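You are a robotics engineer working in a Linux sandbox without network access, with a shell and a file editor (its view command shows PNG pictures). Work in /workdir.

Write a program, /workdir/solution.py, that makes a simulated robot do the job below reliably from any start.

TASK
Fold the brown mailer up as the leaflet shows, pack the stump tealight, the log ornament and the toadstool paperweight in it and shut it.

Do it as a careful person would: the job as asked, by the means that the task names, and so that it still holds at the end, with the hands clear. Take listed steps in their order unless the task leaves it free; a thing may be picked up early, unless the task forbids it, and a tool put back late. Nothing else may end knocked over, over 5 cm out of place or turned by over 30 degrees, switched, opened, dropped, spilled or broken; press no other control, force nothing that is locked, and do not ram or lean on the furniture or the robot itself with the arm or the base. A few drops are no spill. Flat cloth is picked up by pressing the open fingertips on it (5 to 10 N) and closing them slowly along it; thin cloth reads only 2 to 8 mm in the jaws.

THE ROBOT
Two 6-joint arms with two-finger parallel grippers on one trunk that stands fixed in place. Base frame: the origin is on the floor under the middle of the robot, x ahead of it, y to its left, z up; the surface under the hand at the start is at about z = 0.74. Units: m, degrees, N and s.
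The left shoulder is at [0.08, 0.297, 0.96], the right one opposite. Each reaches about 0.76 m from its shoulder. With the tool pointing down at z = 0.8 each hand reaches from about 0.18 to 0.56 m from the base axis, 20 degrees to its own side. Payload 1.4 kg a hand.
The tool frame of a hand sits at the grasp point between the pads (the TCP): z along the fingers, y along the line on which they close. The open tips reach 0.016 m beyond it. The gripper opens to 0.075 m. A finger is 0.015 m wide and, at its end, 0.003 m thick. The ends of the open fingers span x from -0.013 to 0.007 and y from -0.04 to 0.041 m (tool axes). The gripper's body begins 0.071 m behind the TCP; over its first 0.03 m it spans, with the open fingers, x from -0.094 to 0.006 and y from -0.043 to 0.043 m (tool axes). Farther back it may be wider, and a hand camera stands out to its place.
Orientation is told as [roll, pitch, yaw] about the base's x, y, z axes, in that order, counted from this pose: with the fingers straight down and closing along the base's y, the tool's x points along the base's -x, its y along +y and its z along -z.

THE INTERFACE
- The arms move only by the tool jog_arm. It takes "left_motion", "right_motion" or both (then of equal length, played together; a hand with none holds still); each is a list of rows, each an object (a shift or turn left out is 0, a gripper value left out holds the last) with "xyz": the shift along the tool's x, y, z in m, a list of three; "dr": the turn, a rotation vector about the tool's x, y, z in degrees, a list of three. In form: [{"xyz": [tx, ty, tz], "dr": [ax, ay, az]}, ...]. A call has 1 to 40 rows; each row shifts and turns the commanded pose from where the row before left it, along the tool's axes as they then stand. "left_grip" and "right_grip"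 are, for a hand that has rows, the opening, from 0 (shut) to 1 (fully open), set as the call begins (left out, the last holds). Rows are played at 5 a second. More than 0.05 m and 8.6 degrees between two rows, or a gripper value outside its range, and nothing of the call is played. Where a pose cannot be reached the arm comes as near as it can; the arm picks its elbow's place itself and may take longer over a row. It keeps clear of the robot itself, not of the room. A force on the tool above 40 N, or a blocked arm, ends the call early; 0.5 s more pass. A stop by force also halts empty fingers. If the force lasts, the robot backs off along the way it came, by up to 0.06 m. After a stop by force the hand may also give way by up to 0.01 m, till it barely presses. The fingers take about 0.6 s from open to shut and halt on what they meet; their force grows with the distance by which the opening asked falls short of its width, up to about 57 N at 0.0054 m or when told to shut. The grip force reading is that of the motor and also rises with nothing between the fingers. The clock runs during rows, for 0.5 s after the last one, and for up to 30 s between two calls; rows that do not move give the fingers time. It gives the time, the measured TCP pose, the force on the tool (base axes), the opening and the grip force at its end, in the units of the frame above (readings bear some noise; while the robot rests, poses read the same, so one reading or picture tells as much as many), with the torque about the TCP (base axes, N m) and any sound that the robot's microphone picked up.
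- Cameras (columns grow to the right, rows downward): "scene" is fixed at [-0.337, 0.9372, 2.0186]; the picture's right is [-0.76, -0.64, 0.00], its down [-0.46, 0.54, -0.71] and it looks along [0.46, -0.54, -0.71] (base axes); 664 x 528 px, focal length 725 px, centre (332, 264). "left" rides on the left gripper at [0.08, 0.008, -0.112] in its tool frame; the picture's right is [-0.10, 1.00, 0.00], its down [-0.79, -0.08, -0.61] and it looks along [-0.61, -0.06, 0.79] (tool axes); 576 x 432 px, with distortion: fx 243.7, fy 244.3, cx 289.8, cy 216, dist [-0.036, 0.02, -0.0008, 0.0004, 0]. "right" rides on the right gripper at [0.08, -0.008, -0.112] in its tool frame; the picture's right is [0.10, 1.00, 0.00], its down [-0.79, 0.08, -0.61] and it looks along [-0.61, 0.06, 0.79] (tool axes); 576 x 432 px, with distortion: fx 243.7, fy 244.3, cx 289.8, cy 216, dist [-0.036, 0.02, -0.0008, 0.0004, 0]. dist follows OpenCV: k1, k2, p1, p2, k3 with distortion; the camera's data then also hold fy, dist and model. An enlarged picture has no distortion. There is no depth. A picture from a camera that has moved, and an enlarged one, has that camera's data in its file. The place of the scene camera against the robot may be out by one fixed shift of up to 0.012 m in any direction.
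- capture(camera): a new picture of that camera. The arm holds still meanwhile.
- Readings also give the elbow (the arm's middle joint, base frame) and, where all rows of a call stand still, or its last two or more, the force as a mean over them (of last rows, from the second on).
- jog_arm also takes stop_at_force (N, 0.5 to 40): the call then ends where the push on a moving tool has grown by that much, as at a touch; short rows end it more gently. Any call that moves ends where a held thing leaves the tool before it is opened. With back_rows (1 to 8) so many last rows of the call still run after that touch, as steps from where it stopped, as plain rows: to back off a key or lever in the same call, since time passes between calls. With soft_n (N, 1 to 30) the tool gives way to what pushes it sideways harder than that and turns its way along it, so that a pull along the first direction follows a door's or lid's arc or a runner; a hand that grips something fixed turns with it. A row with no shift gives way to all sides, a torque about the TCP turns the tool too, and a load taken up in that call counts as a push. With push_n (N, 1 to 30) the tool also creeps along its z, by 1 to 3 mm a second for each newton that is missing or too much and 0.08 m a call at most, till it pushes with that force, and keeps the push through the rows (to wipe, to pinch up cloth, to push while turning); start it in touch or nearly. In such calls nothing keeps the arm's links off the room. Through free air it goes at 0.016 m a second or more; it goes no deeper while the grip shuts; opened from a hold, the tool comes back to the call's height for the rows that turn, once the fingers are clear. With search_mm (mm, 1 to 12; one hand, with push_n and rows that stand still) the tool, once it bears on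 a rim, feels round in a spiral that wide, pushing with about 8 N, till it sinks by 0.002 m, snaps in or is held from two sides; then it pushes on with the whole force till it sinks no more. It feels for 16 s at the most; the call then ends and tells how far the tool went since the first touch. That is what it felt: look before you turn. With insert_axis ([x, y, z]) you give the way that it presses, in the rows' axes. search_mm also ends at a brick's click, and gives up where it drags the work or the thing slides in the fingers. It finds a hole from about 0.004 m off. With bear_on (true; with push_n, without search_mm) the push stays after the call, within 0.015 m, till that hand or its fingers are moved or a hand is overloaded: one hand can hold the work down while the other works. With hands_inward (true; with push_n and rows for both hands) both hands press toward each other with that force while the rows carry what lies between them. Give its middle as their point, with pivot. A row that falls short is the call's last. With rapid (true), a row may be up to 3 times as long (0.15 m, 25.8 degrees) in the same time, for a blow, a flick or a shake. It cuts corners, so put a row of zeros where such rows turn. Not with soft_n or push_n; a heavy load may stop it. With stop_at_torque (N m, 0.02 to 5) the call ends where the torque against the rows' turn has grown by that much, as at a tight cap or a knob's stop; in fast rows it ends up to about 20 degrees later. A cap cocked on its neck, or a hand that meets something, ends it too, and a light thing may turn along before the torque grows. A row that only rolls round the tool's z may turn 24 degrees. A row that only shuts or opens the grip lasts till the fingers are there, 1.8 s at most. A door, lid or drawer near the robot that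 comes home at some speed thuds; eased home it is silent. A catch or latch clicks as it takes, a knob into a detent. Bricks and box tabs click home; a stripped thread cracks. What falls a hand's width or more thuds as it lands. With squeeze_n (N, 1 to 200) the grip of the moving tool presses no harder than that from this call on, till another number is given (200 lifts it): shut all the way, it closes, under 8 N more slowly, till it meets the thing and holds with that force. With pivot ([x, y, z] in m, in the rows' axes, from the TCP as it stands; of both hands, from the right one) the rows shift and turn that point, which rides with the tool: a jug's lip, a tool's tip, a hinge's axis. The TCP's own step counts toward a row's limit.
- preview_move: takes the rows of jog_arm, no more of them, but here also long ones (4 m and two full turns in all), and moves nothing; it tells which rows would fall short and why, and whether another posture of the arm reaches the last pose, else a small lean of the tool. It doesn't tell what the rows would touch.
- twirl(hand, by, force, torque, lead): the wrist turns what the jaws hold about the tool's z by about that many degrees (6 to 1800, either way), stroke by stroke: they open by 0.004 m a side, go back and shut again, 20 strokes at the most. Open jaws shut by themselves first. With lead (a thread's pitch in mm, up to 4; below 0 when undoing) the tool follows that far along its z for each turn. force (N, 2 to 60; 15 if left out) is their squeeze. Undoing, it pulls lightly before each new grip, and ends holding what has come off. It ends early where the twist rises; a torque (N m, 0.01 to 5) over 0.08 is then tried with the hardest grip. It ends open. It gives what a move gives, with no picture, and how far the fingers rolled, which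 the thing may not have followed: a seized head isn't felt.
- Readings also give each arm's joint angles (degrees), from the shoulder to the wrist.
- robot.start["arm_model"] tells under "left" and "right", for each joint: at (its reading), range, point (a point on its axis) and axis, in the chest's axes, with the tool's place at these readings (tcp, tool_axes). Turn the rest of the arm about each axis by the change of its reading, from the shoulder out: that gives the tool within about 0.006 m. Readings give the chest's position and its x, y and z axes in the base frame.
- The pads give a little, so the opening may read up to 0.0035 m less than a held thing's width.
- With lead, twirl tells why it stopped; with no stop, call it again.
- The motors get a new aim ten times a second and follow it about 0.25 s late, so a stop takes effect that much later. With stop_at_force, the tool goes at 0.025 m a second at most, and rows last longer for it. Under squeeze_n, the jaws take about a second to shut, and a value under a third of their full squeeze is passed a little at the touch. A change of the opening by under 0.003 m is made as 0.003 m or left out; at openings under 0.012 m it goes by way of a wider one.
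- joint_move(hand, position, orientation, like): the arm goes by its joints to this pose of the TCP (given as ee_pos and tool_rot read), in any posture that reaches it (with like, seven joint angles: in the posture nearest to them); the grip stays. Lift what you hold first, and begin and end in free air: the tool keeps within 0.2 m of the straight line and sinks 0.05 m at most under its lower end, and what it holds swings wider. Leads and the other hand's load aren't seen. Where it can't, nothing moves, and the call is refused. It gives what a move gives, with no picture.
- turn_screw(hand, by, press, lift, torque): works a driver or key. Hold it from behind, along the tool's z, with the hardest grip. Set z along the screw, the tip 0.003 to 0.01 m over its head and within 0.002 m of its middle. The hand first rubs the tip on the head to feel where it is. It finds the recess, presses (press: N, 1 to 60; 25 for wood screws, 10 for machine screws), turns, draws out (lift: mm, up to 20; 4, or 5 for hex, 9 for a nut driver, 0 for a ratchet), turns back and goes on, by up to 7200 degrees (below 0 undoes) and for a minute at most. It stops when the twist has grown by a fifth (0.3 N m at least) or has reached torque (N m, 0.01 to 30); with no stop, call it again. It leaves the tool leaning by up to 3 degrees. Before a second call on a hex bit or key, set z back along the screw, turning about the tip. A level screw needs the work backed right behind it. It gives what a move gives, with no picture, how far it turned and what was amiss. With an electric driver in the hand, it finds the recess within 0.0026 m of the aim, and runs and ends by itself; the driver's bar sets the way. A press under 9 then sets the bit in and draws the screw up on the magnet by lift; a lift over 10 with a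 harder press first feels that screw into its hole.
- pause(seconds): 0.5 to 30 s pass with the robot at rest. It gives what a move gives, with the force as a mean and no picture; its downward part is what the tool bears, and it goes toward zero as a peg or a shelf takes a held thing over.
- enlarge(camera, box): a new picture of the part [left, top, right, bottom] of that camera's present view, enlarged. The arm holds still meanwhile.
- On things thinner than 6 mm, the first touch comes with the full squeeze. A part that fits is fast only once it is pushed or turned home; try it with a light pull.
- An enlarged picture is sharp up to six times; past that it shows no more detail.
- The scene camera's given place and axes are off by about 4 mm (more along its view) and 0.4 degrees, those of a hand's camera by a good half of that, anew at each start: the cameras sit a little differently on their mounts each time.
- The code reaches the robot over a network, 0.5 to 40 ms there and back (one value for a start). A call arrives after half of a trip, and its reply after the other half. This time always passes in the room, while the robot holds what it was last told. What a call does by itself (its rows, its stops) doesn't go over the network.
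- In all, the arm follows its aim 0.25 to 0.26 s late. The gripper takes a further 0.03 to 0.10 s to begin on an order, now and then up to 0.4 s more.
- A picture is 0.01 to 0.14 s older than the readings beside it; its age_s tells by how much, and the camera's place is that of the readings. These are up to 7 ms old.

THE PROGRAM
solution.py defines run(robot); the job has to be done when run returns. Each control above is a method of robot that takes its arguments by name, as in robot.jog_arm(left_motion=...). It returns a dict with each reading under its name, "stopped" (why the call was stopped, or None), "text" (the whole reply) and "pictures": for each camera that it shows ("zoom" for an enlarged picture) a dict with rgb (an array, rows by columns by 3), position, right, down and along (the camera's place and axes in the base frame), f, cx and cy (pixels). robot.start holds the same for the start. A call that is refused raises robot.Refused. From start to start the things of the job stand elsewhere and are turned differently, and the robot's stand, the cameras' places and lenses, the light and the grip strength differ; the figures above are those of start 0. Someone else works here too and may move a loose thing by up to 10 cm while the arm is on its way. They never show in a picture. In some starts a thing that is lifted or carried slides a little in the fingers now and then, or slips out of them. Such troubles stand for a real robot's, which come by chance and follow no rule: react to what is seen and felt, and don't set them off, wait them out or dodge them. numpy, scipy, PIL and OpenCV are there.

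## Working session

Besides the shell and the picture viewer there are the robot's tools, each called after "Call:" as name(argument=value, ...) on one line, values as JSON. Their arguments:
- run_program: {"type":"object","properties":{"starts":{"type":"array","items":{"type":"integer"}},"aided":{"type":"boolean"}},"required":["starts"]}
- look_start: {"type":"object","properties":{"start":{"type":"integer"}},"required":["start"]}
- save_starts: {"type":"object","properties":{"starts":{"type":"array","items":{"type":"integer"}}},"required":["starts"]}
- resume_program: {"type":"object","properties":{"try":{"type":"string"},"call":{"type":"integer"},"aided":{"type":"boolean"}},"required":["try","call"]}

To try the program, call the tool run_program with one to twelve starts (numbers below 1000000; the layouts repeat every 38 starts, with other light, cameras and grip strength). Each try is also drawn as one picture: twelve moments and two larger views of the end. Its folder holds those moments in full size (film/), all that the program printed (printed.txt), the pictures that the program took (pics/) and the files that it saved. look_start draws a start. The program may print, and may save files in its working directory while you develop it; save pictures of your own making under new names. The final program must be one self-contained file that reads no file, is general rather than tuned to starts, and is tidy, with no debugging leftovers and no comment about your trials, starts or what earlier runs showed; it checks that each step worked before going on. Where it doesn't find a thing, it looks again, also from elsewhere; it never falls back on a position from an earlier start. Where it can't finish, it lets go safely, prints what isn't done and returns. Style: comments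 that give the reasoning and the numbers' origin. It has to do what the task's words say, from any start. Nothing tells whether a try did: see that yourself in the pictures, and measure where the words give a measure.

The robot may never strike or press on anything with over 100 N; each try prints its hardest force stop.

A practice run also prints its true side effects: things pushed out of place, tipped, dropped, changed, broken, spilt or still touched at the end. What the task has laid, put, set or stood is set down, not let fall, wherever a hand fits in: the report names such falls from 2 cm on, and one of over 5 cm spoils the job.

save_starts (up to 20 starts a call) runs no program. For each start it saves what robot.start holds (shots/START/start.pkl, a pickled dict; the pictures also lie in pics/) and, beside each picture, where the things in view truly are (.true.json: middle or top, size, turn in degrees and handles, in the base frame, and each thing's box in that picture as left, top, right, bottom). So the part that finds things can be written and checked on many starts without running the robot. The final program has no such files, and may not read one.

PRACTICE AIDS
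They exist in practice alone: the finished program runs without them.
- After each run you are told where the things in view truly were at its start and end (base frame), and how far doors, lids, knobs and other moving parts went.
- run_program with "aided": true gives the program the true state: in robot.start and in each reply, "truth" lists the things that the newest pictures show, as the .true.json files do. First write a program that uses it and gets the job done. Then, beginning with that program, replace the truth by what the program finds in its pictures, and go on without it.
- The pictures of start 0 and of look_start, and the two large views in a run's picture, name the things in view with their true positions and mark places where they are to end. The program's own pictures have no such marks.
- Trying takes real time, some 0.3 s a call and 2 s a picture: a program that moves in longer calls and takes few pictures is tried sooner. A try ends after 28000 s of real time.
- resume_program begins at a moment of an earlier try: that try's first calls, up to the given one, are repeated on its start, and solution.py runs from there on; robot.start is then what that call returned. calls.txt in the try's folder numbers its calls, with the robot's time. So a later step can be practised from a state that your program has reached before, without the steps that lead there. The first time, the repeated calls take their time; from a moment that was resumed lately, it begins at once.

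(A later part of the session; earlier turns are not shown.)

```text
truly, at the end (base frame, m): brown mailer right wall top middle [0.442, -0.093, 0.8], turned to 92.8 degrees (shut 90.0, open 0.0); brown mailer left wall top middle [0.441, 0.088, 0.8], turned to 93.6 degrees (shut 90.0, open 0.0); brown mailer left outer wall middle [0.441, 0.091, 0.771], turned to 89.5 degrees (shut 90.0, open 0.0); brown mailer right outer wall middle [0.442, -0.096, 0.771], turned to 89.5 degrees (shut 90.0, open 0.0); brown mailer right lid wing middle [0.443, -0.083, 0.777], turned to 94.8 degrees (shut 90.0, open 0.0); brown mailer right inner wall middle [0.442, -0.089, 0.771], turned to 86.5 degrees (shut 90.0, open 0.0); brown mailer left lid wing middle [0.442, 0.078, 0.777], turned to 94.6 degrees (shut 90.0, open 0.0); brown mailer left inner wall middle [0.441, 0.084, 0.771], turned to 85.7 degrees (shut 90.0, open 0.0); brown mailer lid middle [0.442, -0.002, 0.798], turned to 91.4 degrees (shut 90.0, open 0.0); brown mailer front wall middle [0.387, -0.003, 0.771], turned to 89.3 degrees (shut 90.0, open 0.0); brown mailer tuck flap middle [0.39, -0.003, 0.77], turned to 88.2 degrees (shut 90.0, open 0.0); brown mailer back wall middle [0.495, -0.002, 0.771], turned to 91.1 degrees (shut 90.0, open 0.0); mailer leaflet middle [0.808, 0.08, 0.873], turned -93.0 degrees; resin scale middle [0.43, -0.67, 0.887], turned -90.0 degrees
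truly, parts that move: brown mailer right lid wing turns from 90 (shut) to 0 (open) degrees: 0 at the start, 0 to 172 on the way, 94.8 at the end; brown mailer right front ear turns from 90 (shut) to 0 (open) degrees: -0 at the start, -25.9 to 172 on the way, 89.5 at the end; brown mailer right back ear turns from 90 (shut) to 0 (open) degrees: 0 at the start, -59.1 to 159.3 on the way, 89.5 at the end; brown mailer front wall turns from 90 (shut) to 0 (open) degrees: 0 at the start, -0.1 to 146.5 on the way, 89.3 at the end; brown mailer lid turns from 90 (shut) to 0 (open) degrees: -0 at the start, -37.9 to 91.4 on the way, 91.4 at the end; brown mailer tuck flap turns from 90 (shut) to 0 (open) degrees: -0 at the start, -0.4 to 127.2 on the way, 88.2 at the end; brown mailer back wall turns from 90 (shut) to 0 (open) degrees: -0 at the start, -0 to 155.4 on the way, 91.1 at the end; brown mailer right outer wall turns from 90 (shut) to 0 (open) degrees: -0 at the start, -0 to 90.5 on the way, 89.5 at the end
Done: the mailer is folded, packed and shut.

start 1044: the program ran to its end; ended at 43 s after 64 calls; force stops 0; side effects: none; picture: runs/069_start1044/film.png
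truly, at the start (base frame, m): brown mailer middle [0.336, 0.093, 0.741], turned -68.0 degrees; stump tealight middle [0.264, 0.384, 0.75], turned 44.0 degrees; brown mailer inside top [0.34, 0.095, 0.743], turned -68.0 degrees; log ornament middle [0.285, 0.51, 0.75], turned -51.0 degrees; toadstool paperweight middle [0.238, -0.149, 0.75], turned 179.0 degrees; brown mailer front wall middle [0.259, 0.062, 0.741], turned to -0.0 degrees (shut 90.0, open 0.0); brown mailer right front ear middle [0.302, -0.043, 0.741], turned to -0.0 degrees (shut 90.0, open 0.0); brown mailer right outer wall middle [0.382, -0.021, 0.741], turned to -0.0 degrees (shut 90.0, open 0.0); brown mailer left front ear middle [0.217, 0.168, 0.741], turned to -0.0 degrees (shut 90.0, open 0.0); brown mailer right wall top middle [0.394, -0.051, 0.741], turned to 0.0 degrees (shut 90.0, open 0.0); brown mailer back wall middle [0.414, 0.125, 0.741], turned to -0.0 degrees (shut 90.0, open 0.0); brown mailer left outer wall middle [0.29, 0.207, 0.741], turned to -0.0 degrees (shut 90.0, open 0.0); brown mailer right inner wall middle [0.406, -0.081, 0.741], turned to 0.0 degrees (shut 90.0, open 0.0); brown mailer right back ear middle [0.455, 0.019, 0.741], turned to 0.0 degrees (shut 90.0, open 0.0); brown mailer left wall top middle [0.278, 0.238, 0.741], turned to 0.0 degrees (shut 90.0, open 0.0); brown mailer left back ear middle [0.37, 0.229, 0.741], turned to 0.0 degrees (shut 90.0, open 0.0)
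truly, at the end (base frame, m): brown mailer middle [0.336, 0.093, 0.741], turned -68.0 degrees; stump tealight middle [0.264, 0.384, 0.75], turned 44.0 degrees; brown mailer inside top [0.34, 0.095, 0.743], turned -68.0 degrees; log ornament middle [0.285, 0.51, 0.75], turned -51.0 degrees; toadstool paperweight middle [0.238, -0.149, 0.75], turned 179.0 degrees; brown mailer left back ear middle [0.37, 0.229, 0.741], turned to 0.0 degrees (shut 90.0, open 0.0); brown mailer left inner wall middle [0.266, 0.268, 0.741], turned to 0.0 degrees (shut 90.0, open 0.0); brown mailer left wall top middle [0.278, 0.238, 0.741], turned to 0.0 degrees (shut 90.0, open 0.0); brown mailer left outer wall middle [0.29, 0.207, 0.741], turned to -0.0 degrees (shut 90.0, open 0.0); brown mailer left lid wing middle [0.451, 0.251, 0.741], turned to 0.0 degrees (shut 90.0, open 0.0); brown mailer left front ear middle [0.217, 0.168, 0.741], turned to -0.0 degrees (shut 90.0, open 0.0); brown mailer back wall middle [0.414, 0.125, 0.741], turned to -0.0 degrees (shut 90.0, open 0.0); brown mailer lid middle [0.489, 0.155, 0.741], turned to -0.0 degrees (shut 90.0, open 0.0); brown mailer right inner wall middle [0.406, -0.081, 0.741], turned to 0.0 degrees (shut 90.0, open 0.0); brown mailer front wall middle [0.259, 0.062, 0.741], turned to -0.0 degrees (shut 90.0, open 0.0); brown mailer tuck flap middle [0.562, 0.184, 0.741], turned to -0.0 degrees (shut 90.0, open 0.0)
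truly, parts that move: brown mailer front wall turns from 90 (shut) to 0 (open) degrees: -0 at the start, -0 to -0 on the way, -0 at the end; brown mailer right front ear turns from 90 (shut) to 0 (open) degrees: -0 at the start, -0 to -0 on the way, -0 at the end; brown mailer right outer wall turns from 90 (shut) to 0 (open) degrees: -0 at the start, -0 to -0 on the way, -0 at the end; brown mailer left front ear turns from 90 (shut) to 0 (open) degrees: -0 at the start, -0 to -0 on the way, -0 at the end; brown mailer right wall top turns from 90 (shut) to 0 (open) degrees: 0 at the start, 0 to 0 on the way, 0 at the end; brown mailer back wall turns from 90 (shut) to 0 (open) degrees: -0 at the start, -0 to -0 on the way, -0 at the end; brown mailer left outer wall turns from 90 (shut) to 0 (open) degrees: -0 at the start, -0 to -0 on the way, -0 at the end; brown mailer right inner wall turns from 90 (shut) to 0 (open) degrees: 0 at the start, 0 to 0 on the way, 0 at the end
Could not find the log ornament.
Not done: finding and placing the mailer, the front and back walls, the ears, the outer walls, the inner walls, the packing, the lid's wings, shutting the lid

start 1045: the program ran to its end; ended at 725 s after 495 calls; force stops 0; side effects: none; picture: runs/069_start1045/film.png
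truly, at the start (base frame, m): brown mailer middle [0.323, -0.065, 0.741], turned -18.0 degrees; stump tealight middle [0.444, 0.26, 0.75], turned 160.0 degrees; brown mailer inside top [0.324, -0.061, 0.743], turned -18.0 degrees; log ornament middle [0.253, 0.433, 0.75], turned -161.0 degrees; toadstool paperweight middle [0.469, -0.253, 0.75], turned -12.0 degrees; brown mailer front wall middle [0.297, -0.144, 0.741], turned to 0.0 degrees (shut 90.0, open 0.0); brown mailer back wall middle [0.349, 0.015, 0.741], turned to -0.0 degrees (shut 90.0, open 0.0); brown mailer left outer wall middle [0.206, -0.027, 0.741], turned to -0.0 degrees (shut 90.0, open 0.0); brown mailer right outer wall middle [0.44, -0.103, 0.741], turned to -0.0 degrees (shut 90.0, open 0.0); brown mailer left lid wing middle [0.276, 0.125, 0.741], turned to 0.0 degrees (shut 90.0, open 0.0); brown mailer left front ear middle [0.19, -0.108, 0.741], turned to -0.0 degrees (shut 90.0, open 0.0); brown mailer right front ear middle [0.406, -0.178, 0.741], turned to -0.0 degrees (shut 90.0, open 0.0); brown mailer left back ear middle [0.24, 0.049, 0.741], turned to 0.0 degrees (shut 90.0, open 0.0); brown mailer right back ear middle [0.456, -0.022, 0.741], turned to 0.0 degrees (shut 90.0, open 0.0); brown mailer left wall top middle [0.175, -0.017, 0.741], turned to -0.0 degrees (shut 90.0, open 0.0); brown mailer right wall top middle [0.471, -0.113, 0.741], turned to 0.0 degrees (shut 90.0, open 0.0)
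truly, at the end (base frame, m): brown mailer right wall top middle [0.438, -0.088, 0.8], turned to 93.0 degrees (shut 90.0, open 0.0); brown mailer left wall top middle [0.431, 0.093, 0.8], turned to 93.6 degrees (shut 90.0, open 0.0); brown mailer right outer wall middle [0.438, -0.091, 0.771], turned to 89.5 degrees (shut 90.0, open 0.0); brown mailer left outer wall middle [0.431, 0.096, 0.771], turned to 89.5 degrees (shut 90.0, open 0.0); brown mailer right lid wing middle [0.438, -0.078, 0.777], turned to 94.9 degrees (shut 90.0, open 0.0); brown mailer right inner wall middle [0.437, -0.084, 0.771], turned to 86.3 degrees (shut 90.0, open 0.0); brown mailer left lid wing middle [0.433, 0.083, 0.777], turned to 94.5 degrees (shut 90.0, open 0.0); brown mailer left inner wall middle [0.431, 0.089, 0.771], turned to 85.7 degrees (shut 90.0, open 0.0); brown mailer lid middle [0.435, 0.002, 0.798], turned to 91.5 degrees (shut 90.0, open 0.0); brown mailer front wall middle [0.38, 0.001, 0.771], turned to 89.3 degrees (shut 90.0, open 0.0); brown mailer tuck flap middle [0.383, 0.001, 0.77], turned to 88.1 degrees (shut 90.0, open 0.0); brown mailer back wall middle [0.488, 0.004, 0.771], turned to 91.1 degrees (shut 90.0, open 0.0); mailer leaflet middle [0.705, -0.033, 0.873], turned -93.0 degrees
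truly, parts that move: brown mailer front wall turns from 90 (shut) to 0 (open) degrees: 0 at the start, 0 to 147.7 on the way, 89.3 at the end; brown mailer back wall turns from 90 (shut) to 0 (open) degrees: -0 at the start, -0 to 156 on the way, 91.1 at the end; brown mailer left outer wall turns from 90 (shut) to 0 (open) degrees: -0 at the start, -0 to 95.8 on the way, 89.5 at the end; brown mailer right outer wall turns from 90 (shut) to 0 (open) degrees: -0 at the start, -0 to 94.8 on the way, 89.5 at the end; brown mailer left lid wing turns from 90 (shut) to 0 (open) degrees: 0 at the start, 0 to 172 on the way, 94.5 at the end; brown mailer left front ear turns from 90 (shut) to 0 (open) degrees: -0 at the start, -29.2 to 171.9 on the way, 89.5 at the end; brown mailer right front ear turns from 90 (shut) to 0 (open) degrees: -0 at the start, -29.2 to 172 on the way, 89.5 at the end; brown mailer left back ear turns from 90 (shut) to 0 (open) degrees: 0 at the start, -61.1 to 172 on the way, 89.5 at the end
Done: the mailer is folded, packed and shut.

start 1046: the program ran to its end; ended at 701 s after 478 calls; force stops 0; side effects: none; picture: runs/069_start1046/film.png
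truly, at the start (base frame, m): brown mailer middle [0.405, 0.087, 0.741], turned -84.0 degrees; stump tealight middle [0.616, 0.336, 0.75], turned -89.0 degrees; brown mailer inside top [0.409, 0.088, 0.743], turned -84.0 degrees; log ornament middle [0.492, 0.313, 0.75], turned 100.0 degrees; toadstool paperweight middle [0.406, -0.281, 0.75], turned 74.0 degrees; brown mailer right front ear middle [0.336, -0.035, 0.741], turned to -0.0 degrees (shut 90.0, open 0.0); brown mailer left front ear middle [0.311, 0.191, 0.741], turned to -0.0 degrees (shut 90.0, open 0.0); brown mailer left wall top middle [0.388, 0.242, 0.741], turned to 0.0 degrees (shut 90.0, open 0.0); brown mailer left outer wall middle [0.391, 0.21, 0.741], turned to -0.0 degrees (shut 90.0, open 0.0); brown mailer left inner wall middle [0.384, 0.274, 0.741], turned to 0.0 degrees (shut 90.0, open 0.0); brown mailer front wall middle [0.322, 0.078, 0.741], turned to 0.0 degrees (shut 90.0, open 0.0); brown mailer right outer wall middle [0.418, -0.035, 0.741], turned to -0.0 degrees (shut 90.0, open 0.0); brown mailer right wall top middle [0.422, -0.068, 0.741], turned to 0.0 degrees (shut 90.0, open 0.0); brown mailer right inner wall middle [0.425, -0.1, 0.741], turned to 0.0 degrees (shut 90.0, open 0.0); brown mailer left back ear middle [0.474, 0.209, 0.741], turned to 0.0 degrees (shut 90.0, open 0.0); brown mailer back wall middle [0.488, 0.097, 0.741], turned to -0.0 degrees (shut 90.0, open 0.0)
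truly, at the end (base frame, m): brown mailer right wall top middle [0.431, -0.093, 0.8], turned to 92.7 degrees (shut 90.0, open 0.0); brown mailer left wall top middle [0.43, 0.087, 0.8], turned to 92.8 degrees (shut 90.0, open 0.0); brown mailer right outer wall middle [0.431, -0.096, 0.771], turned to 89.5 degrees (shut 90.0, open 0.0); brown mailer right lid wing middle [0.432, -0.083, 0.777], turned to 94.7 degrees (shut 90.0, open 0.0); brown mailer right inner wall middle [0.431, -0.089, 0.771], turned to 86.6 degrees (shut 90.0, open 0.0); brown mailer left outer wall middle [0.43, 0.091, 0.771], turned to 89.5 degrees (shut 90.0, open 0.0); brown mailer left lid wing middle [0.431, 0.077, 0.777], turned to 95.1 degrees (shut 90.0, open 0.0); brown mailer left inner wall middle [0.43, 0.083, 0.771], turned to 86.5 degrees (shut 90.0, open 0.0); brown mailer lid middle [0.431, -0.003, 0.798], turned to 91.4 degrees (shut 90.0, open 0.0); brown mailer front wall middle [0.376, -0.003, 0.771], turned to 89.3 degrees (shut 90.0, open 0.0); brown mailer tuck flap middle [0.379, -0.003, 0.77], turned to 88.2 degrees (shut 90.0, open 0.0); brown mailer back wall middle [0.484, -0.002, 0.771], turned to 91.1 degrees (shut 90.0, open 0.0); mailer leaflet middle [0.8, 0.097, 0.873], turned -90.0 degrees
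truly, parts that move: brown mailer right front ear turns from 90 (shut) to 0 (open) degrees: -0 at the start, -37.6 to 172 on the way, 89.5 at the end; brown mailer left front ear turns from 90 (shut) to 0 (open) degrees: -0 at the start, -37.6 to 172 on the way, 89.5 at the end; brown mailer left wall top turns from 90 (shut) to 0 (open) degrees: 0 at the start, 0 to 98.8 on the way, 92.8 at the end; brown mailer left outer wall turns from 90 (shut) to 0 (open) degrees: -0 at the start, -0.1 to 90.5 on the way, 89.5 at the end; brown mailer left inner wall turns from 90 (shut) to 0 (open) degrees: 0 at the start, 0 to 110.7 on the way, 86.5 at the end; brown mailer front wall turns from 90 (shut) to 0 (open) degrees: 0 at the start, 0 to 149.7 on the way, 89.3 at the end; brown mailer right outer wall turns from 90 (shut) to 0 (open) degrees: -0 at the start, -0 to 93.6 on the way, 89.5 at the end; brown mailer right wall top turns from 90 (shut) to 0 (open) degrees: 0 at the start, 0 to 98 on the way, 92.7 at the end
Done: the mailer is folded, packed and shut.
```

```bash
cd /workdir && d=runs/069_start1044; cat $d/printed.txt; ls $d/pics; cat $d/calls.txt | cut -c1-200 | head -80; wc -l src/*
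```

```text
Could not find the log ornament.
Not done: finding and placing the mailer, the front and back walls, the ears, the outer walls, the inner walls, the packing, the lid's wings, shutting the lid
000_left.json
000_left.png
000_right.json
000_right.png
000_scene.json
000_scene.png
004_scene.json
004_scene.png
005_scene.json
005_scene.png
006_zoom.json
006_zoom.png
008_left.json
008_left.png
009_right.json
009_right.png
011_left.json
011_left.png
012_right.json
012_right.png
015_left.json
015_left.png
016_right.json
016_right.png
018_left.json
018_left.png
019_right.json
019_right.png
022_left.json
022_left.png
023_right.json
023_right.png
025_left.json
025_left.png
026_right.json
026_right.png
028_scene.json
028_scene.png
029_left.json
029_left.png
030_right.json
030_right.png
032_scene.json
032_scene.png
033_left.json
033_left.png
034_right.json
034_right.png
036_scene.json
036_scene.png
037_left.json
037_left.png
038_right.json
038_right.png
040_scene.json
040_scene.png
041_left.json
041_left.png
042_right.json
042_right.png
044_scene.json
044_scene.png
045_left.json
045_left.png
046_right.json
046_right.png
048_scene.json
048_scene.png
049_left.json
049_left.png
050_right.json
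050_right.png
052_scene.json
052_scene.png
053_left.json
053_left.png
054_right.json
054_right.png
056_scene.json
056_scene.png
057_left.json
057_left.png
058_right.json
058_right.png
1 0.8 s joint_move
2 1.5 s joint_move
3 4.5 s jog_arm
4 4.5 s capture
5 4.9 s capture
6 5.1 s enlarge
7 7.4 s jog_arm
8 7.4 s capture
9 7.6 s capture
10 9.7 s jog_arm
11 9.8 s capture
12 9.9 s capture
13 11.7 s jog_arm
14 11.7 s capture
15 11.8 s capture
16 14.3 s jog_arm
17 14.3 s capture
18 14.4 s capture
19 16.8 s jog_arm
20 16.8 s capture
21 16.9 s capture
22 18.9 s jog_arm
23 19.0 s capture
24 19.1 s capture
25 21.5 s jog_arm
26 21.5 s capture
27 21.5 s capture
28 21.6 s capture
29 23.6 s jog_arm
30 23.6 s capture
31 23.6 s capture
32 23.7 s capture
33 25.6 s jog_arm
34 25.7 s capture
35 25.7 s capture
36 25.8 s capture
37 27.7 s jog_arm
38 27.7 s capture
39 27.8 s capture
40 27.8 s capture
41 29.3 s jog_arm
42 29.3 s capture
43 29.4 s capture
44 29.4 s capture
45 31.5 s jog_arm
46 31.6 s capture
47 31.6 s capture
48 31.7 s capture
49 33.9 s jog_arm
50 33.9 s capture
51 33.9 s capture
52 34.0 s capture
53 36.1 s jog_arm
54 36.1 s capture
55 36.1 s capture
56 36.2 s capture
57 37.1 s joint_move
58 38.5 s jog_arm
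59 39.2 s jog_arm
60 39.9 s jog_arm
61 40.7 s joint_move
62 42.0 s jog_arm
63 42.7 s jog_arm
64 43.5 s jog_arm
   255 src/a_geom.py
   119 src/b_belief.py
   395 src/c_vision.py
   199 src/d_motion.py
   158 src/e_watch.py
   220 src/f_porter.py
   569 src/g_fold.py
   191 src/h_job.py
  2106 total
```

View /workdir/runs/069_start1044/film.png

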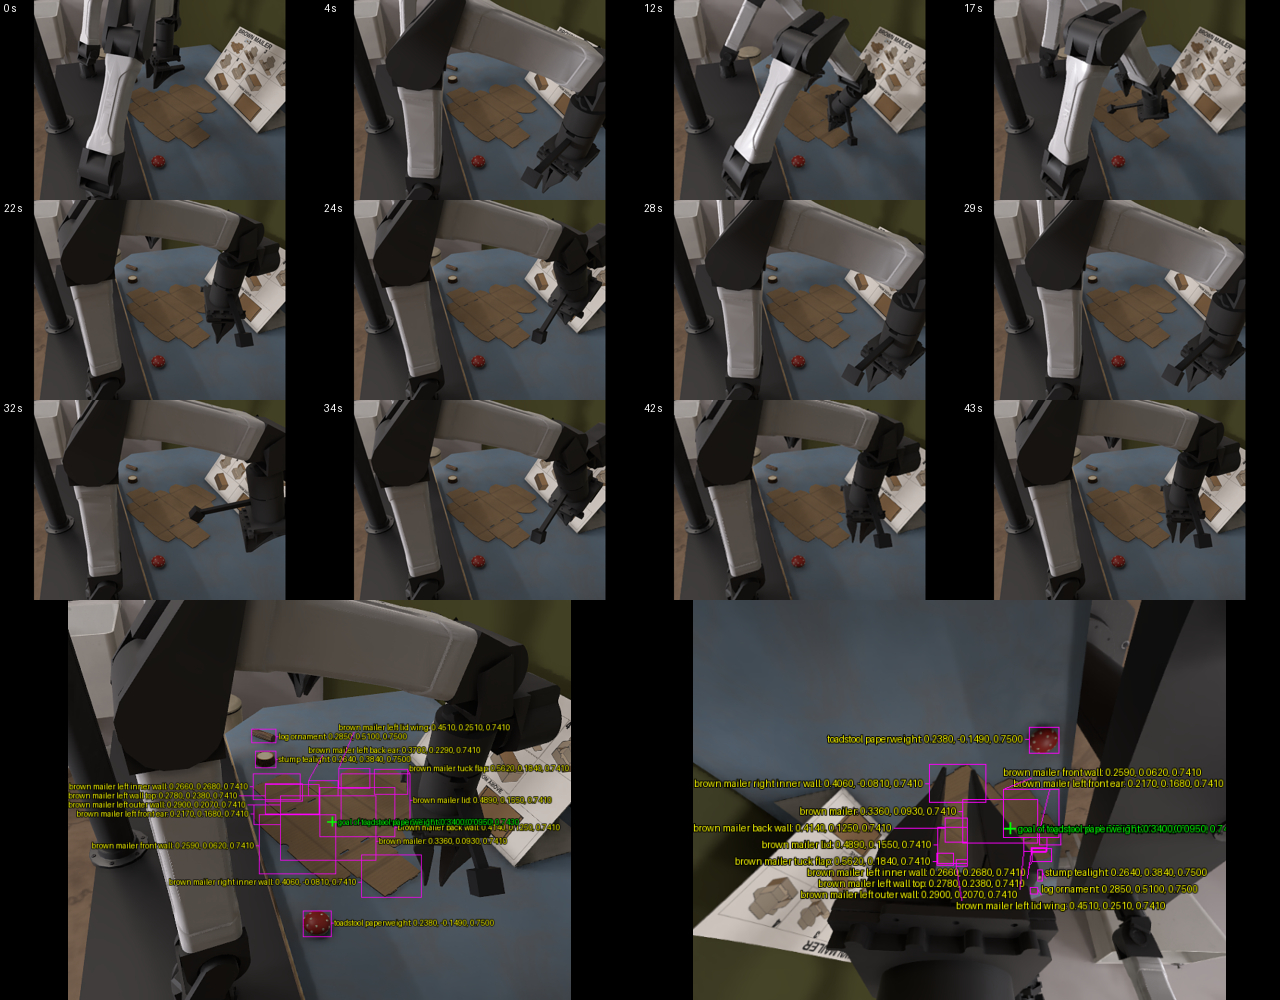

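```bash
cd /workdir && cat src/c_vision.py
```

```text
# -------------------------------------------------------------------- pictures

class View:
    """One picture with its camera's data."""

    def __init__(self, name, picture, reply):
        self.name, self.rgb = name, picture['rgb']
        self.height, self.width = self.rgb.shape[:2]
        self.focal = np.array([picture['f'], picture.get('fy', picture['f'])])
        self.centre = np.array([picture['cx'], picture['cy']])
        self.distortion = picture.get('dist', (0, 0, 0, 0))
        self.position = np.array(picture['position']) * 1000
        U, _, V = np.linalg.svd(np.stack([picture['right'], picture['down'], picture['along']], 1))
        self.axes = U @ V
        # Card is brown. Red less blue is linear in the light, so it places an edge without bias;
        # their ratio ignores shadows, so it tells regions apart.
        colour = self.rgb.astype(np.float32)
        self.warmth = colour[..., 0] - colour[..., 2]
        smooth = cv2.GaussianBlur(colour, (0, 0), 1.5) + 4
        self.hue = np.log(smooth[..., 0] / smooth[..., 2])
        self.hidden = np.zeros((self.height, self.width), np.uint8)
        for hand in HANDS:
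            p, R = tool_reading(reply, hand)
            for piece in fingers(reply[hand + '_width'] * 1000):
                self.hide(piece @ R.T + p, 4 if hand == name else 12)
            arm = joints(hand, p, R)
            if hand == name:
                self.tool = p, R
            elif arm is not None:
                links = np.r_[arm[1][1:5], [p + R @ (-44, 0, -110), p + R @ (80, 0, -125)]]
                for ball in np.linspace(links[:-1], links[1:], 10).reshape(-1, 1, 3):
                    self.hide(ball, 35)

    def redness(self):
        """About 0 for card, wood and grey, and well above for the toadstool's cap."""
        colour = np.log(cv2.GaussianBlur(self.rgb.astype(np.float32), (0, 0), 1) + 4)
        return colour[..., 0] + colour[..., 2] - 2 * colour[..., 1]

    def pixels(self, local):
        """Pixels of points given in the camera's axes."""
        depth = np.maximum(local[..., 2], 10)
        x, y = local[..., 0] / depth, local[..., 1] / depth
        k1, k2, p1, p2 = self.distortion[:4]
        r2 = np.minimum(x * x + y * y, 4)
        gain = 1 + k1 * r2 + k2 * r2 * r2
        bent = [x * gain + 2 * p1 * x * y + p2 * (r2 + 2 * x * x), y * gain + p1 * (r2 + 2 * y * y) + 2 * p2 * x * y]
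        return np.stack(bent, -1) * self.focal + self.centre

    def hide(self, piece, margin):
        """Mark the pixels that a convex piece covers, widened by a margin in mm."""
        local = (piece - self.position) @ self.axes
        if local[:, 2].max() > 10:
            hull = cv2.convexHull(self.pixels(local).clip(-9000, 9000).astype(np.int32))
            cv2.fillConvexPoly(self.hidden, hull, 1)
            cv2.polylines(self.hidden, [np.r_[hull, hull]], True, 1, 1 + int(2 * margin * self.focal[0] / max(local[:, 2].max(), 100)))

    def shows(self, uv):
        """Which pixels lie in the picture and are not covered by the robot."""
        inside = (uv > 3).all(-1) & (uv[..., 0] < self.width - 4) & (uv[..., 1] < self.height - 4)
        return inside & (self.lookup(self.hidden, uv) == 0)

    def lookup(self, image, uv):
        return image[(uv[..., 1] + .5).astype(int).clip(0, self.height - 1),
                     (uv[..., 0] + .5).astype(int).clip(0, self.width - 1)]


def card_hits(placed, c, points, skip):
    """Along the rays from c through the points (at 1), the nearest hit on a panel other than skip."""
    nearest = np.full(len(points), np.inf)
    for name, (R, t, _) in placed.items():
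        eye, rays = (c - t) @ R, (points - c) @ R
        with np.errstate(divide='ignore', invalid='ignore'):
            reach = -eye[2] / rays[:, 2]
        outline = PANELS[name][3]
        spot = eye[:2] + np.nan_to_num(reach, posinf=0, neginf=0)[:, None] * rays[:, :2]
        hit = (reach > 0) & (skip != name) & (spot > outline.min(0)).all(1) & (spot < outline.max(0)).all(1)
        hit[hit] = within(outline, spot[hit])
        nearest[hit] = np.minimum(nearest[hit], reach[hit])
    return nearest


class Outline:
    """The mailer's edges as a view should show them, given the terms x."""

    def __init__(self, belief, view, x):
        c, axes, camera_twists = belief.camera(view, x)
        placed = belief.panels(x)
        points, normals, tangents, names = [], [], [], []
        for name, (R, t, _) in placed.items():
            p, n = EDGES[name]
            facing = UP * np.sign((c - t) @ R[:, 2])        # take the rim of the face that is seen
            points.append((p + facing * CARD / 2) @ R.T + t)
            normals.append(n @ R.T)
            tangents.append(np.cross(n, UP) @ R.T)
            names += [name] * len(p)
        points, normals, tangents = map(np.concatenate, (points, normals, tangents))
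        names = np.array(names)
        local = (points - c) @ axes
        uv = view.pixels(local)
        seen = view.shows(uv) & (local[:, 2] > 20)
        behind = np.full(len(points), np.inf)
        behind[seen] = card_hits(placed, c, points[seen] + 1.5 * normals[seen], names[seen])
        gap = (behind - 1) * np.linalg.norm(local, axis=1)
        seen &= gap > -1
        points, normals, tangents, local = points[seen], normals[seen], tangents[seen], local[seen]
        self.uv, self.names = uv[seen], names[seen]
        self.on_card = np.isfinite(behind[seen])
        self.along = unit(view.pixels(local + tangents @ axes) - self.uv)
        self.out = self.along @ [[0, -1], [1, 0]]
        self.out *= np.sign(((view.pixels(local + normals @ axes) - self.uv) * self.out).sum(1))[:, None]
        # Where the dark cut face is turned to the camera, the picture darkens outward whatever lies behind.
        self.either_way = self.on_card & ((unit(c - points) * normals).sum(1) < .25)
        # Pixels by which each point moves for a unit of each term.
        self.shift = np.zeros((len(points), 2, len(x)))
        for k in (0, 1):
            slope = np.stack([view.pixels(local + .5 * a)[:, k] - view.pixels(local - .5 * a)[:, k] for a in axes], 1)
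            wrench = np.c_[np.cross(points, slope), slope]
            for name, (*_, twists) in placed.items():
                mine = self.names == name
                self.shift[mine, k] = wrench[mine] @ (twists - camera_twists).T
        self.slope = np.einsum('ik,ikn->in', self.out, self.shift)

    def spread(self, P):
        """How far the edges may lie from their expected place, in pixels."""
        return np.sqrt(((self.slope @ P) * self.slope).sum(1))

    def search(self, view, reach):
        """Offsets of the edges found across the outline within reach pixels, and their weights."""
        image = cv2.GaussianBlur(view.warmth, (0, 0), max(.7, reach / 10))
        steps = np.arange(-reach, reach + .1, .5)
        spots = self.uv[:, None] + self.out[:, None] * steps[None, :, None]
        profile = sum(map_coordinates(image, (spots + k * self.along[:, None]).T[::-1], order=1, mode='nearest').T
                      for k in (-1.5, 0, 1.5))
        drop = -gaussian_filter1d(profile, 1.2, axis=1, order=1)
        drop[self.either_way] = abs(drop[self.either_way])
        rows = np.arange(len(drop))
        best = np.argmax(drop * np.exp(-.5 * (steps / reach) ** 2), 1).clip(1, len(steps) - 2)
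        before, peak, after = (drop[rows, best + k] for k in (-1, 0, 1))
        offset = steps[best] + .5 * np.clip(.5 * (before - after) / np.minimum(before - 2 * peak + after, -1e-6), -1, 1)
        strong = max(np.percentile(peak, 70), 1e-3) * np.where(self.on_card, .4, .8)
        return offset, np.clip(peak / strong, 0, 1) ** 2


def lock_on(belief, view, x, rng):
    """Find the outline roughly: try guesses drawn from the belief and narrow down on the best."""
    P = belief.P
    for _ in range(8):
        outline = Outline(belief, view, x)
        free = np.flatnonzero(~outline.on_card)[::2]
        if len(free) < 15:
            break
        band = np.percentile(outline.spread(P), 70)
        if band < 2:
            break
        values, vectors = np.linalg.eigh(P)
        guesses = rng.standard_normal((1200, len(x))) @ (vectors * np.sqrt(values.clip(0))).T
        guesses[0] = 0
        uv = outline.uv[free] + (guesses @ outline.shift[free].reshape(-1, len(x)).T).reshape(len(guesses), -1, 2)
        step = outline.out[free] * np.clip(band / 2, 3, 14)
        contrast = view.lookup(view.hue, uv - step) - view.lookup(view.hue, uv + step)
        score = (np.clip(contrast / .6, -1, 1) * view.shows(uv)).sum(1)
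        best = guesses[np.argsort(-score)[:40]]
        # Keep only what moves the outline, so that unseen terms stay at their means.
        J = outline.slope[free]
        gain = np.linalg.solve(np.linalg.inv(belief.P) + J.T @ J / len(free) * 25, J.T @ J / len(free) * 25)
        x = belief.x + gain @ (x + best[:10].mean(0) - belief.x)
        P = .6 * np.cov(best.T) + .12 * P
    return x


def fit_outline(belief, view, x, reaches):
    """Iterated Kalman update on the outline's edges. Returns the terms, their covariance and for
    each point of the outline how well the picture bears it out (0 to 1)."""
    prior = np.linalg.inv(belief.P)
    for reach in reaches:
        outline = Outline(belief, view, x)
        if len(outline.uv) < 20:
            return None
        offset, strength = outline.search(view, reach)
        J, step = outline.slope, np.zeros(len(x))
        tolerance = max(.7, reach / 5)
        for _ in range(6):
            support = strength / (1 + ((offset - J @ step) / (1.5 * tolerance)) ** 2) ** 2
            weight = support / (1.2 * tolerance) ** 2
            information = prior + J.T @ (J * weight[:, None])
            step = np.linalg.solve(information, J.T @ (weight * offset) + prior @ (belief.x - x))
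        x = x + step
    return x, np.linalg.inv(information), support


def table_map(belief, view, image, grid, z=TABLE):
    """An image as it falls on a level plane, sampled at the grid's (x, y), and where it is seen."""
    c, R, _ = belief.camera(view, belief.x)
    local = (np.dstack([grid, np.full(grid.shape[:2], z)]) - c) @ R
    uv = view.pixels(local).astype(np.float32)
    return cv2.remap(image, uv[..., 0], uv[..., 1], cv2.INTER_LINEAR), view.shows(uv) & (local[..., 2] > 20)


def find_blank(belief, views):
    """The share of the flat blank's outline that these views bear out between them, and its (x, y, yaw)."""
    cell, half = 4., 72
    grid = np.stack(np.meshgrid(np.arange(-100, 960, cell), np.arange(-640, 680, cell), indexing='ij'), -1)
    hues, seen = map(np.array, zip(*(table_map(belief, view, view.hue, grid, TABLE + CARD) for view in views)))
    points, normals = (np.concatenate([edges[k] for edges in EDGES.values()])[:, :2] for k in (0, 1))
    free = ~np.any([within(panel[3], points + 8 * normals) for panel in PANELS.values()], 0)
    points, normals = points[free][::2], normals[free][::2]
    # Contrast across the outline for 24 directions, so that trying a place is a sum of shifted maps.
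    contrast = []
    for direction in range(0, 360, 15):
        dx, dy = round(2 * cos(direction)), round(2 * sin(direction))
        inner, outer = (np.roll(hues, (s * dx, s * dy), (1, 2)) for s in (1, -1))
        contrast.append((np.clip((inner - outer) / .6, -1, 1) * seen).sum(0) / seen.sum(0).clip(1))
    rows, columns = grid.shape[0] - 2 * half, grid.shape[1] - 2 * half
    best = (-1, None)
    for yaw in range(-180, 180, 3):
        R = rz(yaw)[:2, :2]
        corners = np.round(points @ R.T / cell).astype(int) + half
        turned = normals @ R.T
        directions = np.round(np.degrees(np.arctan2(turned[:, 1], turned[:, 0])) / 15).astype(int) % 24
        score = sum(contrast[d][i:i + rows, j:j + columns] for (i, j), d in zip(corners.clip(0, 2 * half), directions))
        i, j = np.unravel_index(score.argmax(), score.shape)
        best = max(best, (score[i, j] / len(points), (*grid[i + half, j + half], yaw)))
    return best


# ----------------------------------------------------------------- silhouettes

CELL = 5.
GRID = np.stack(np.meshgrid(np.arange(100, 950, CELL), np.arange(-750, 750, CELL), indexing='ij'), -1)
HUE_STEP = .72      # from the table to the card; a colour cast shifts both alike


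def disc(radius):
    cells = np.arange(-(radius // CELL), radius // CELL + 1) * CELL
    return (np.hypot(*np.meshgrid(cells, cells)) <= radius).astype(np.uint8)


def climb(score, x, steps):
    """The nearest maximum of score, by trying each of the steps either way, ever smaller."""
    best = score(x)
    for scale in (8, 4, 2, 1):
        for _ in range(12):
            before = best
            for step in np.r_[steps, -steps]:
                trial = score(x + scale * step)
                if trial > best:
                    best, x = trial, x + scale * step
            if best == before:
                break
    return x


def laid(points, place):
    """Points of a thing's own frame in the base frame, for the thing at (x, y, yaw) on the table."""
    return points @ rz(place[2]).T + (*place[:2], TABLE)


def card_outlines(place, angles):
    return [laid(PANELS[name][3] @ R[:, :2].T + t, place) for name, (R, t) in fold(angles).items()]


def card_points(place, angles):
    return laid(np.concatenate([FACES[name] @ R.T + t for name, (R, t) in fold(angles).items()]), place)


class Sight:
    """A view read by regions. Unlike edges, these lead back from far off and tell a flap that
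    stands from one that lies; so regions serve to find and to check, and edges to measure."""

    def __init__(self, belief, view, card_hue, table=None):
        self.view = view
        self.eye, self.axes, _ = belief.camera(view, belief.x)
        # The tone is 0 for the table and 1 for card. The grey robot and the white leaflet lie between
        # and count neither way; nor does what lies off the table, where floor and wall look like card.
        self.tone = 1 + (view.hue - card_hue) / HUE_STEP
        self.valid = view.hidden == 0
        if table is not None:
            self.valid &= self.mask([table]) > 0
        self.evidence = (np.interp(self.tone, (.2, .35, .5, .7), (-1, 0, 0, 1)) * self.valid).astype(np.float32)

    def pixels(self, points):
        return self.view.pixels((points - self.eye) @ self.axes)

    def mask(self, outlines, convex=False):
        mask = np.zeros_like(self.view.hidden)
        for outline in outlines:
            corners = (16 * self.pixels(outline)).clip(-1e6, 1e6).astype(np.int32)
            cv2.fillPoly(mask, [cv2.convexHull(corners) if convex else corners], 1, shift=4)
        return mask

    def scale(self, point):
        """mm per pixel at a point."""
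        return np.linalg.norm(point - self.eye) / self.view.focal[0]

    def cover(self, outlines, convex=False):
        """The pixels of card less those of table that the outlines cover."""
        mask = self.mask(outlines, convex)
        return cv2.mean(self.evidence, mask)[0] * cv2.countNonZero(mask)

    def samples(self, points):
        """The evidence at these points, 0 where they are not in view."""
        local = (points - self.eye) @ self.axes
        uv = self.view.pixels(local)
        return self.view.lookup(self.evidence, uv) * (self.view.shows(uv) & (local[..., 2] > 20))

    def on_grid(self, image, z=0):
        """An image as it falls on the cells of GRID at this height, and which cells it shows from above 25 degrees."""
        points = np.dstack([GRID, np.full(GRID.shape[:2], TABLE + z)])
        uv = self.pixels(points)
        seen = self.view.shows(uv) & ((points - self.eye) @ self.axes[:, 2] > 20) & (unit(self.eye - points)[..., 2] > sin(25))
        return self.view.lookup(image, uv), seen


def card_hue(belief, view):
    """The card's hue in a view that the belief fits; the upper part, as an arm may cover some of it."""
    sight = Sight(belief, view, 0)
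    card = sight.mask(card_outlines(belief.x[belief.at['mailer']], belief.angles())) > 0
    return np.percentile(view.hue[card & sight.valid], 70) - .01


def on_card(sights, points):
    """The share of card, as against table, that the views show at points (..., n, 3)."""
    evidence = np.concatenate([sight.samples(points) for sight in sights], -1)
    return evidence.clip(0).sum(-1) / (abs(evidence).sum(-1) + 1)


def likely_places(sights, place, angles):
    """Places within 160 mm and 96 degrees of place where the mailer best falls on card, in all views at once."""
    points = card_points(np.zeros(3), angles)[::9] - TABLE * UP
    shifts = np.stack(np.meshgrid(*[np.arange(-160, 161, 16)] * 2, 0), -1).reshape(-1, 1, 3)
    options = []
    for yaw in place[2] + np.arange(-96, 97, 8):
        score = sum(sight.samples(laid(points, (*place[:2], yaw)) + shifts).sum(1) for sight in sights)
        options.append((score.max(), *(place[:2] + shifts[score.argmax(), 0, :2]), yaw))
    return np.array(sorted(options)[-4:])[:, 1:]


def map_table(sights, place):
    """From views of the blank at place: the table top's outline, and for each y of GRID the x at which
    the free top ends, at the leaflet's foot or else at the wall."""
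    bare = np.zeros(GRID.shape[:2], np.uint8)
    for sight in sights:
        tone, seen = sight.on_grid(sight.tone)
        bare |= seen & (tone < .2)
    bare = cv2.morphologyEx(bare, cv2.MORPH_OPEN, disc(10))
    blank = np.zeros_like(bare)
    for outline in card_outlines(place, {}):
        cv2.fillPoly(blank, [np.round((outline[:, :2] - GRID[0, 0]) / CELL)[:, ::-1].astype(np.int32)], 1)
    # Close the holes that the blank and the things leave; other blue things in the room stay apart.
    labels = cv2.connectedComponents(cv2.morphologyEx(bare | blank, cv2.MORPH_CLOSE, disc(45), borderValue=0))[1]
    top = labels == np.median(labels[blank > 0])
    corners = cv2.convexHull(GRID[top & (bare > 0)].astype(np.float32))[:, 0]
    outline = np.pad(rim(corners.astype(float), 20)[0], ((0, 0), (0, 1)), constant_values=TABLE)
    return outline, np.where(~top & (GRID[..., 0] > 520), GRID[..., 0], GRID[-1, 0, 0]).min(0)


def find_things(sight, mailer):
    """name: (quality, (x, y, yaw)) for the things that a view shows on the table beside the mailer's outlines."""
    view = sight.view
    known = sight.valid & (cv2.dilate(sight.mask(mailer), np.ones((7, 7))) == 0)
    sight.evidence = sight.evidence * known
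    # Each thing fills a disc of 8 mm radius, and none reaches a ring of 50 mm.
    evidence, seen = sight.on_grid(sight.evidence, 10)
    core, around = (cv2.filter2D(evidence * seen, -1, kernel / kernel.sum()) for kernel in (disc(8), disc(55) - np.pad(disc(45), 2)))
    promise = np.where((core > .5) & (around < -.3), core - around, 0)
    found = {}
    for _ in range(8):
        if promise.max() == 0:
            break
        spot = GRID[np.unravel_index(promise.argmax(), promise.shape)]
        promise[np.linalg.norm(GRID - spot, axis=-1) < 40] = 0
        fits = {name: fit_thing(sight, known, name, spot) for name in SHAPES}
        name = max(fits, key=lambda name: fits[name][0])
        if name != LOG and fits[name][0] > 0:       # the two round ones differ by their colour
            inside = sight.mask([laid(SHAPES[name], fits[name][1])], True) > 0
            name = TOADSTOOL if np.median(view.redness()[inside]) > .35 else STUMP
        if fits[name][0] > found.get(name, (.55,))[0]:
            found[name] = fits[name]
    return found


def fit_thing(sight, known, name, spot):
    """How well a thing's silhouette stands out from the table near spot (1 at best), and its place."""
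    def cover(place):
        return sight.cover([laid(SHAPES[name], place)], True)
    place = max((np.r_[spot, yaw] for yaw in range(0, 180 if name == LOG else 1, 20)), key=cover)
    place = climb(cover, place, np.diag([.8, .8, 1.5])[:3 if name == LOG else 2])
    inside = sight.mask([laid(SHAPES[name], place)], True)
    width = 2 * round(8 / sight.scale(np.r_[spot, TABLE])) + 1
    border = (cv2.dilate(inside, np.ones((width, width))) > inside) & known
    if sight.view.shows(sight.pixels(laid(SHAPES[name], place))).mean() < .8 or not border.any():
        return 0, place
    return (sight.evidence[inside > 0].mean() - sight.evidence[border].mean()) / 2, place
```

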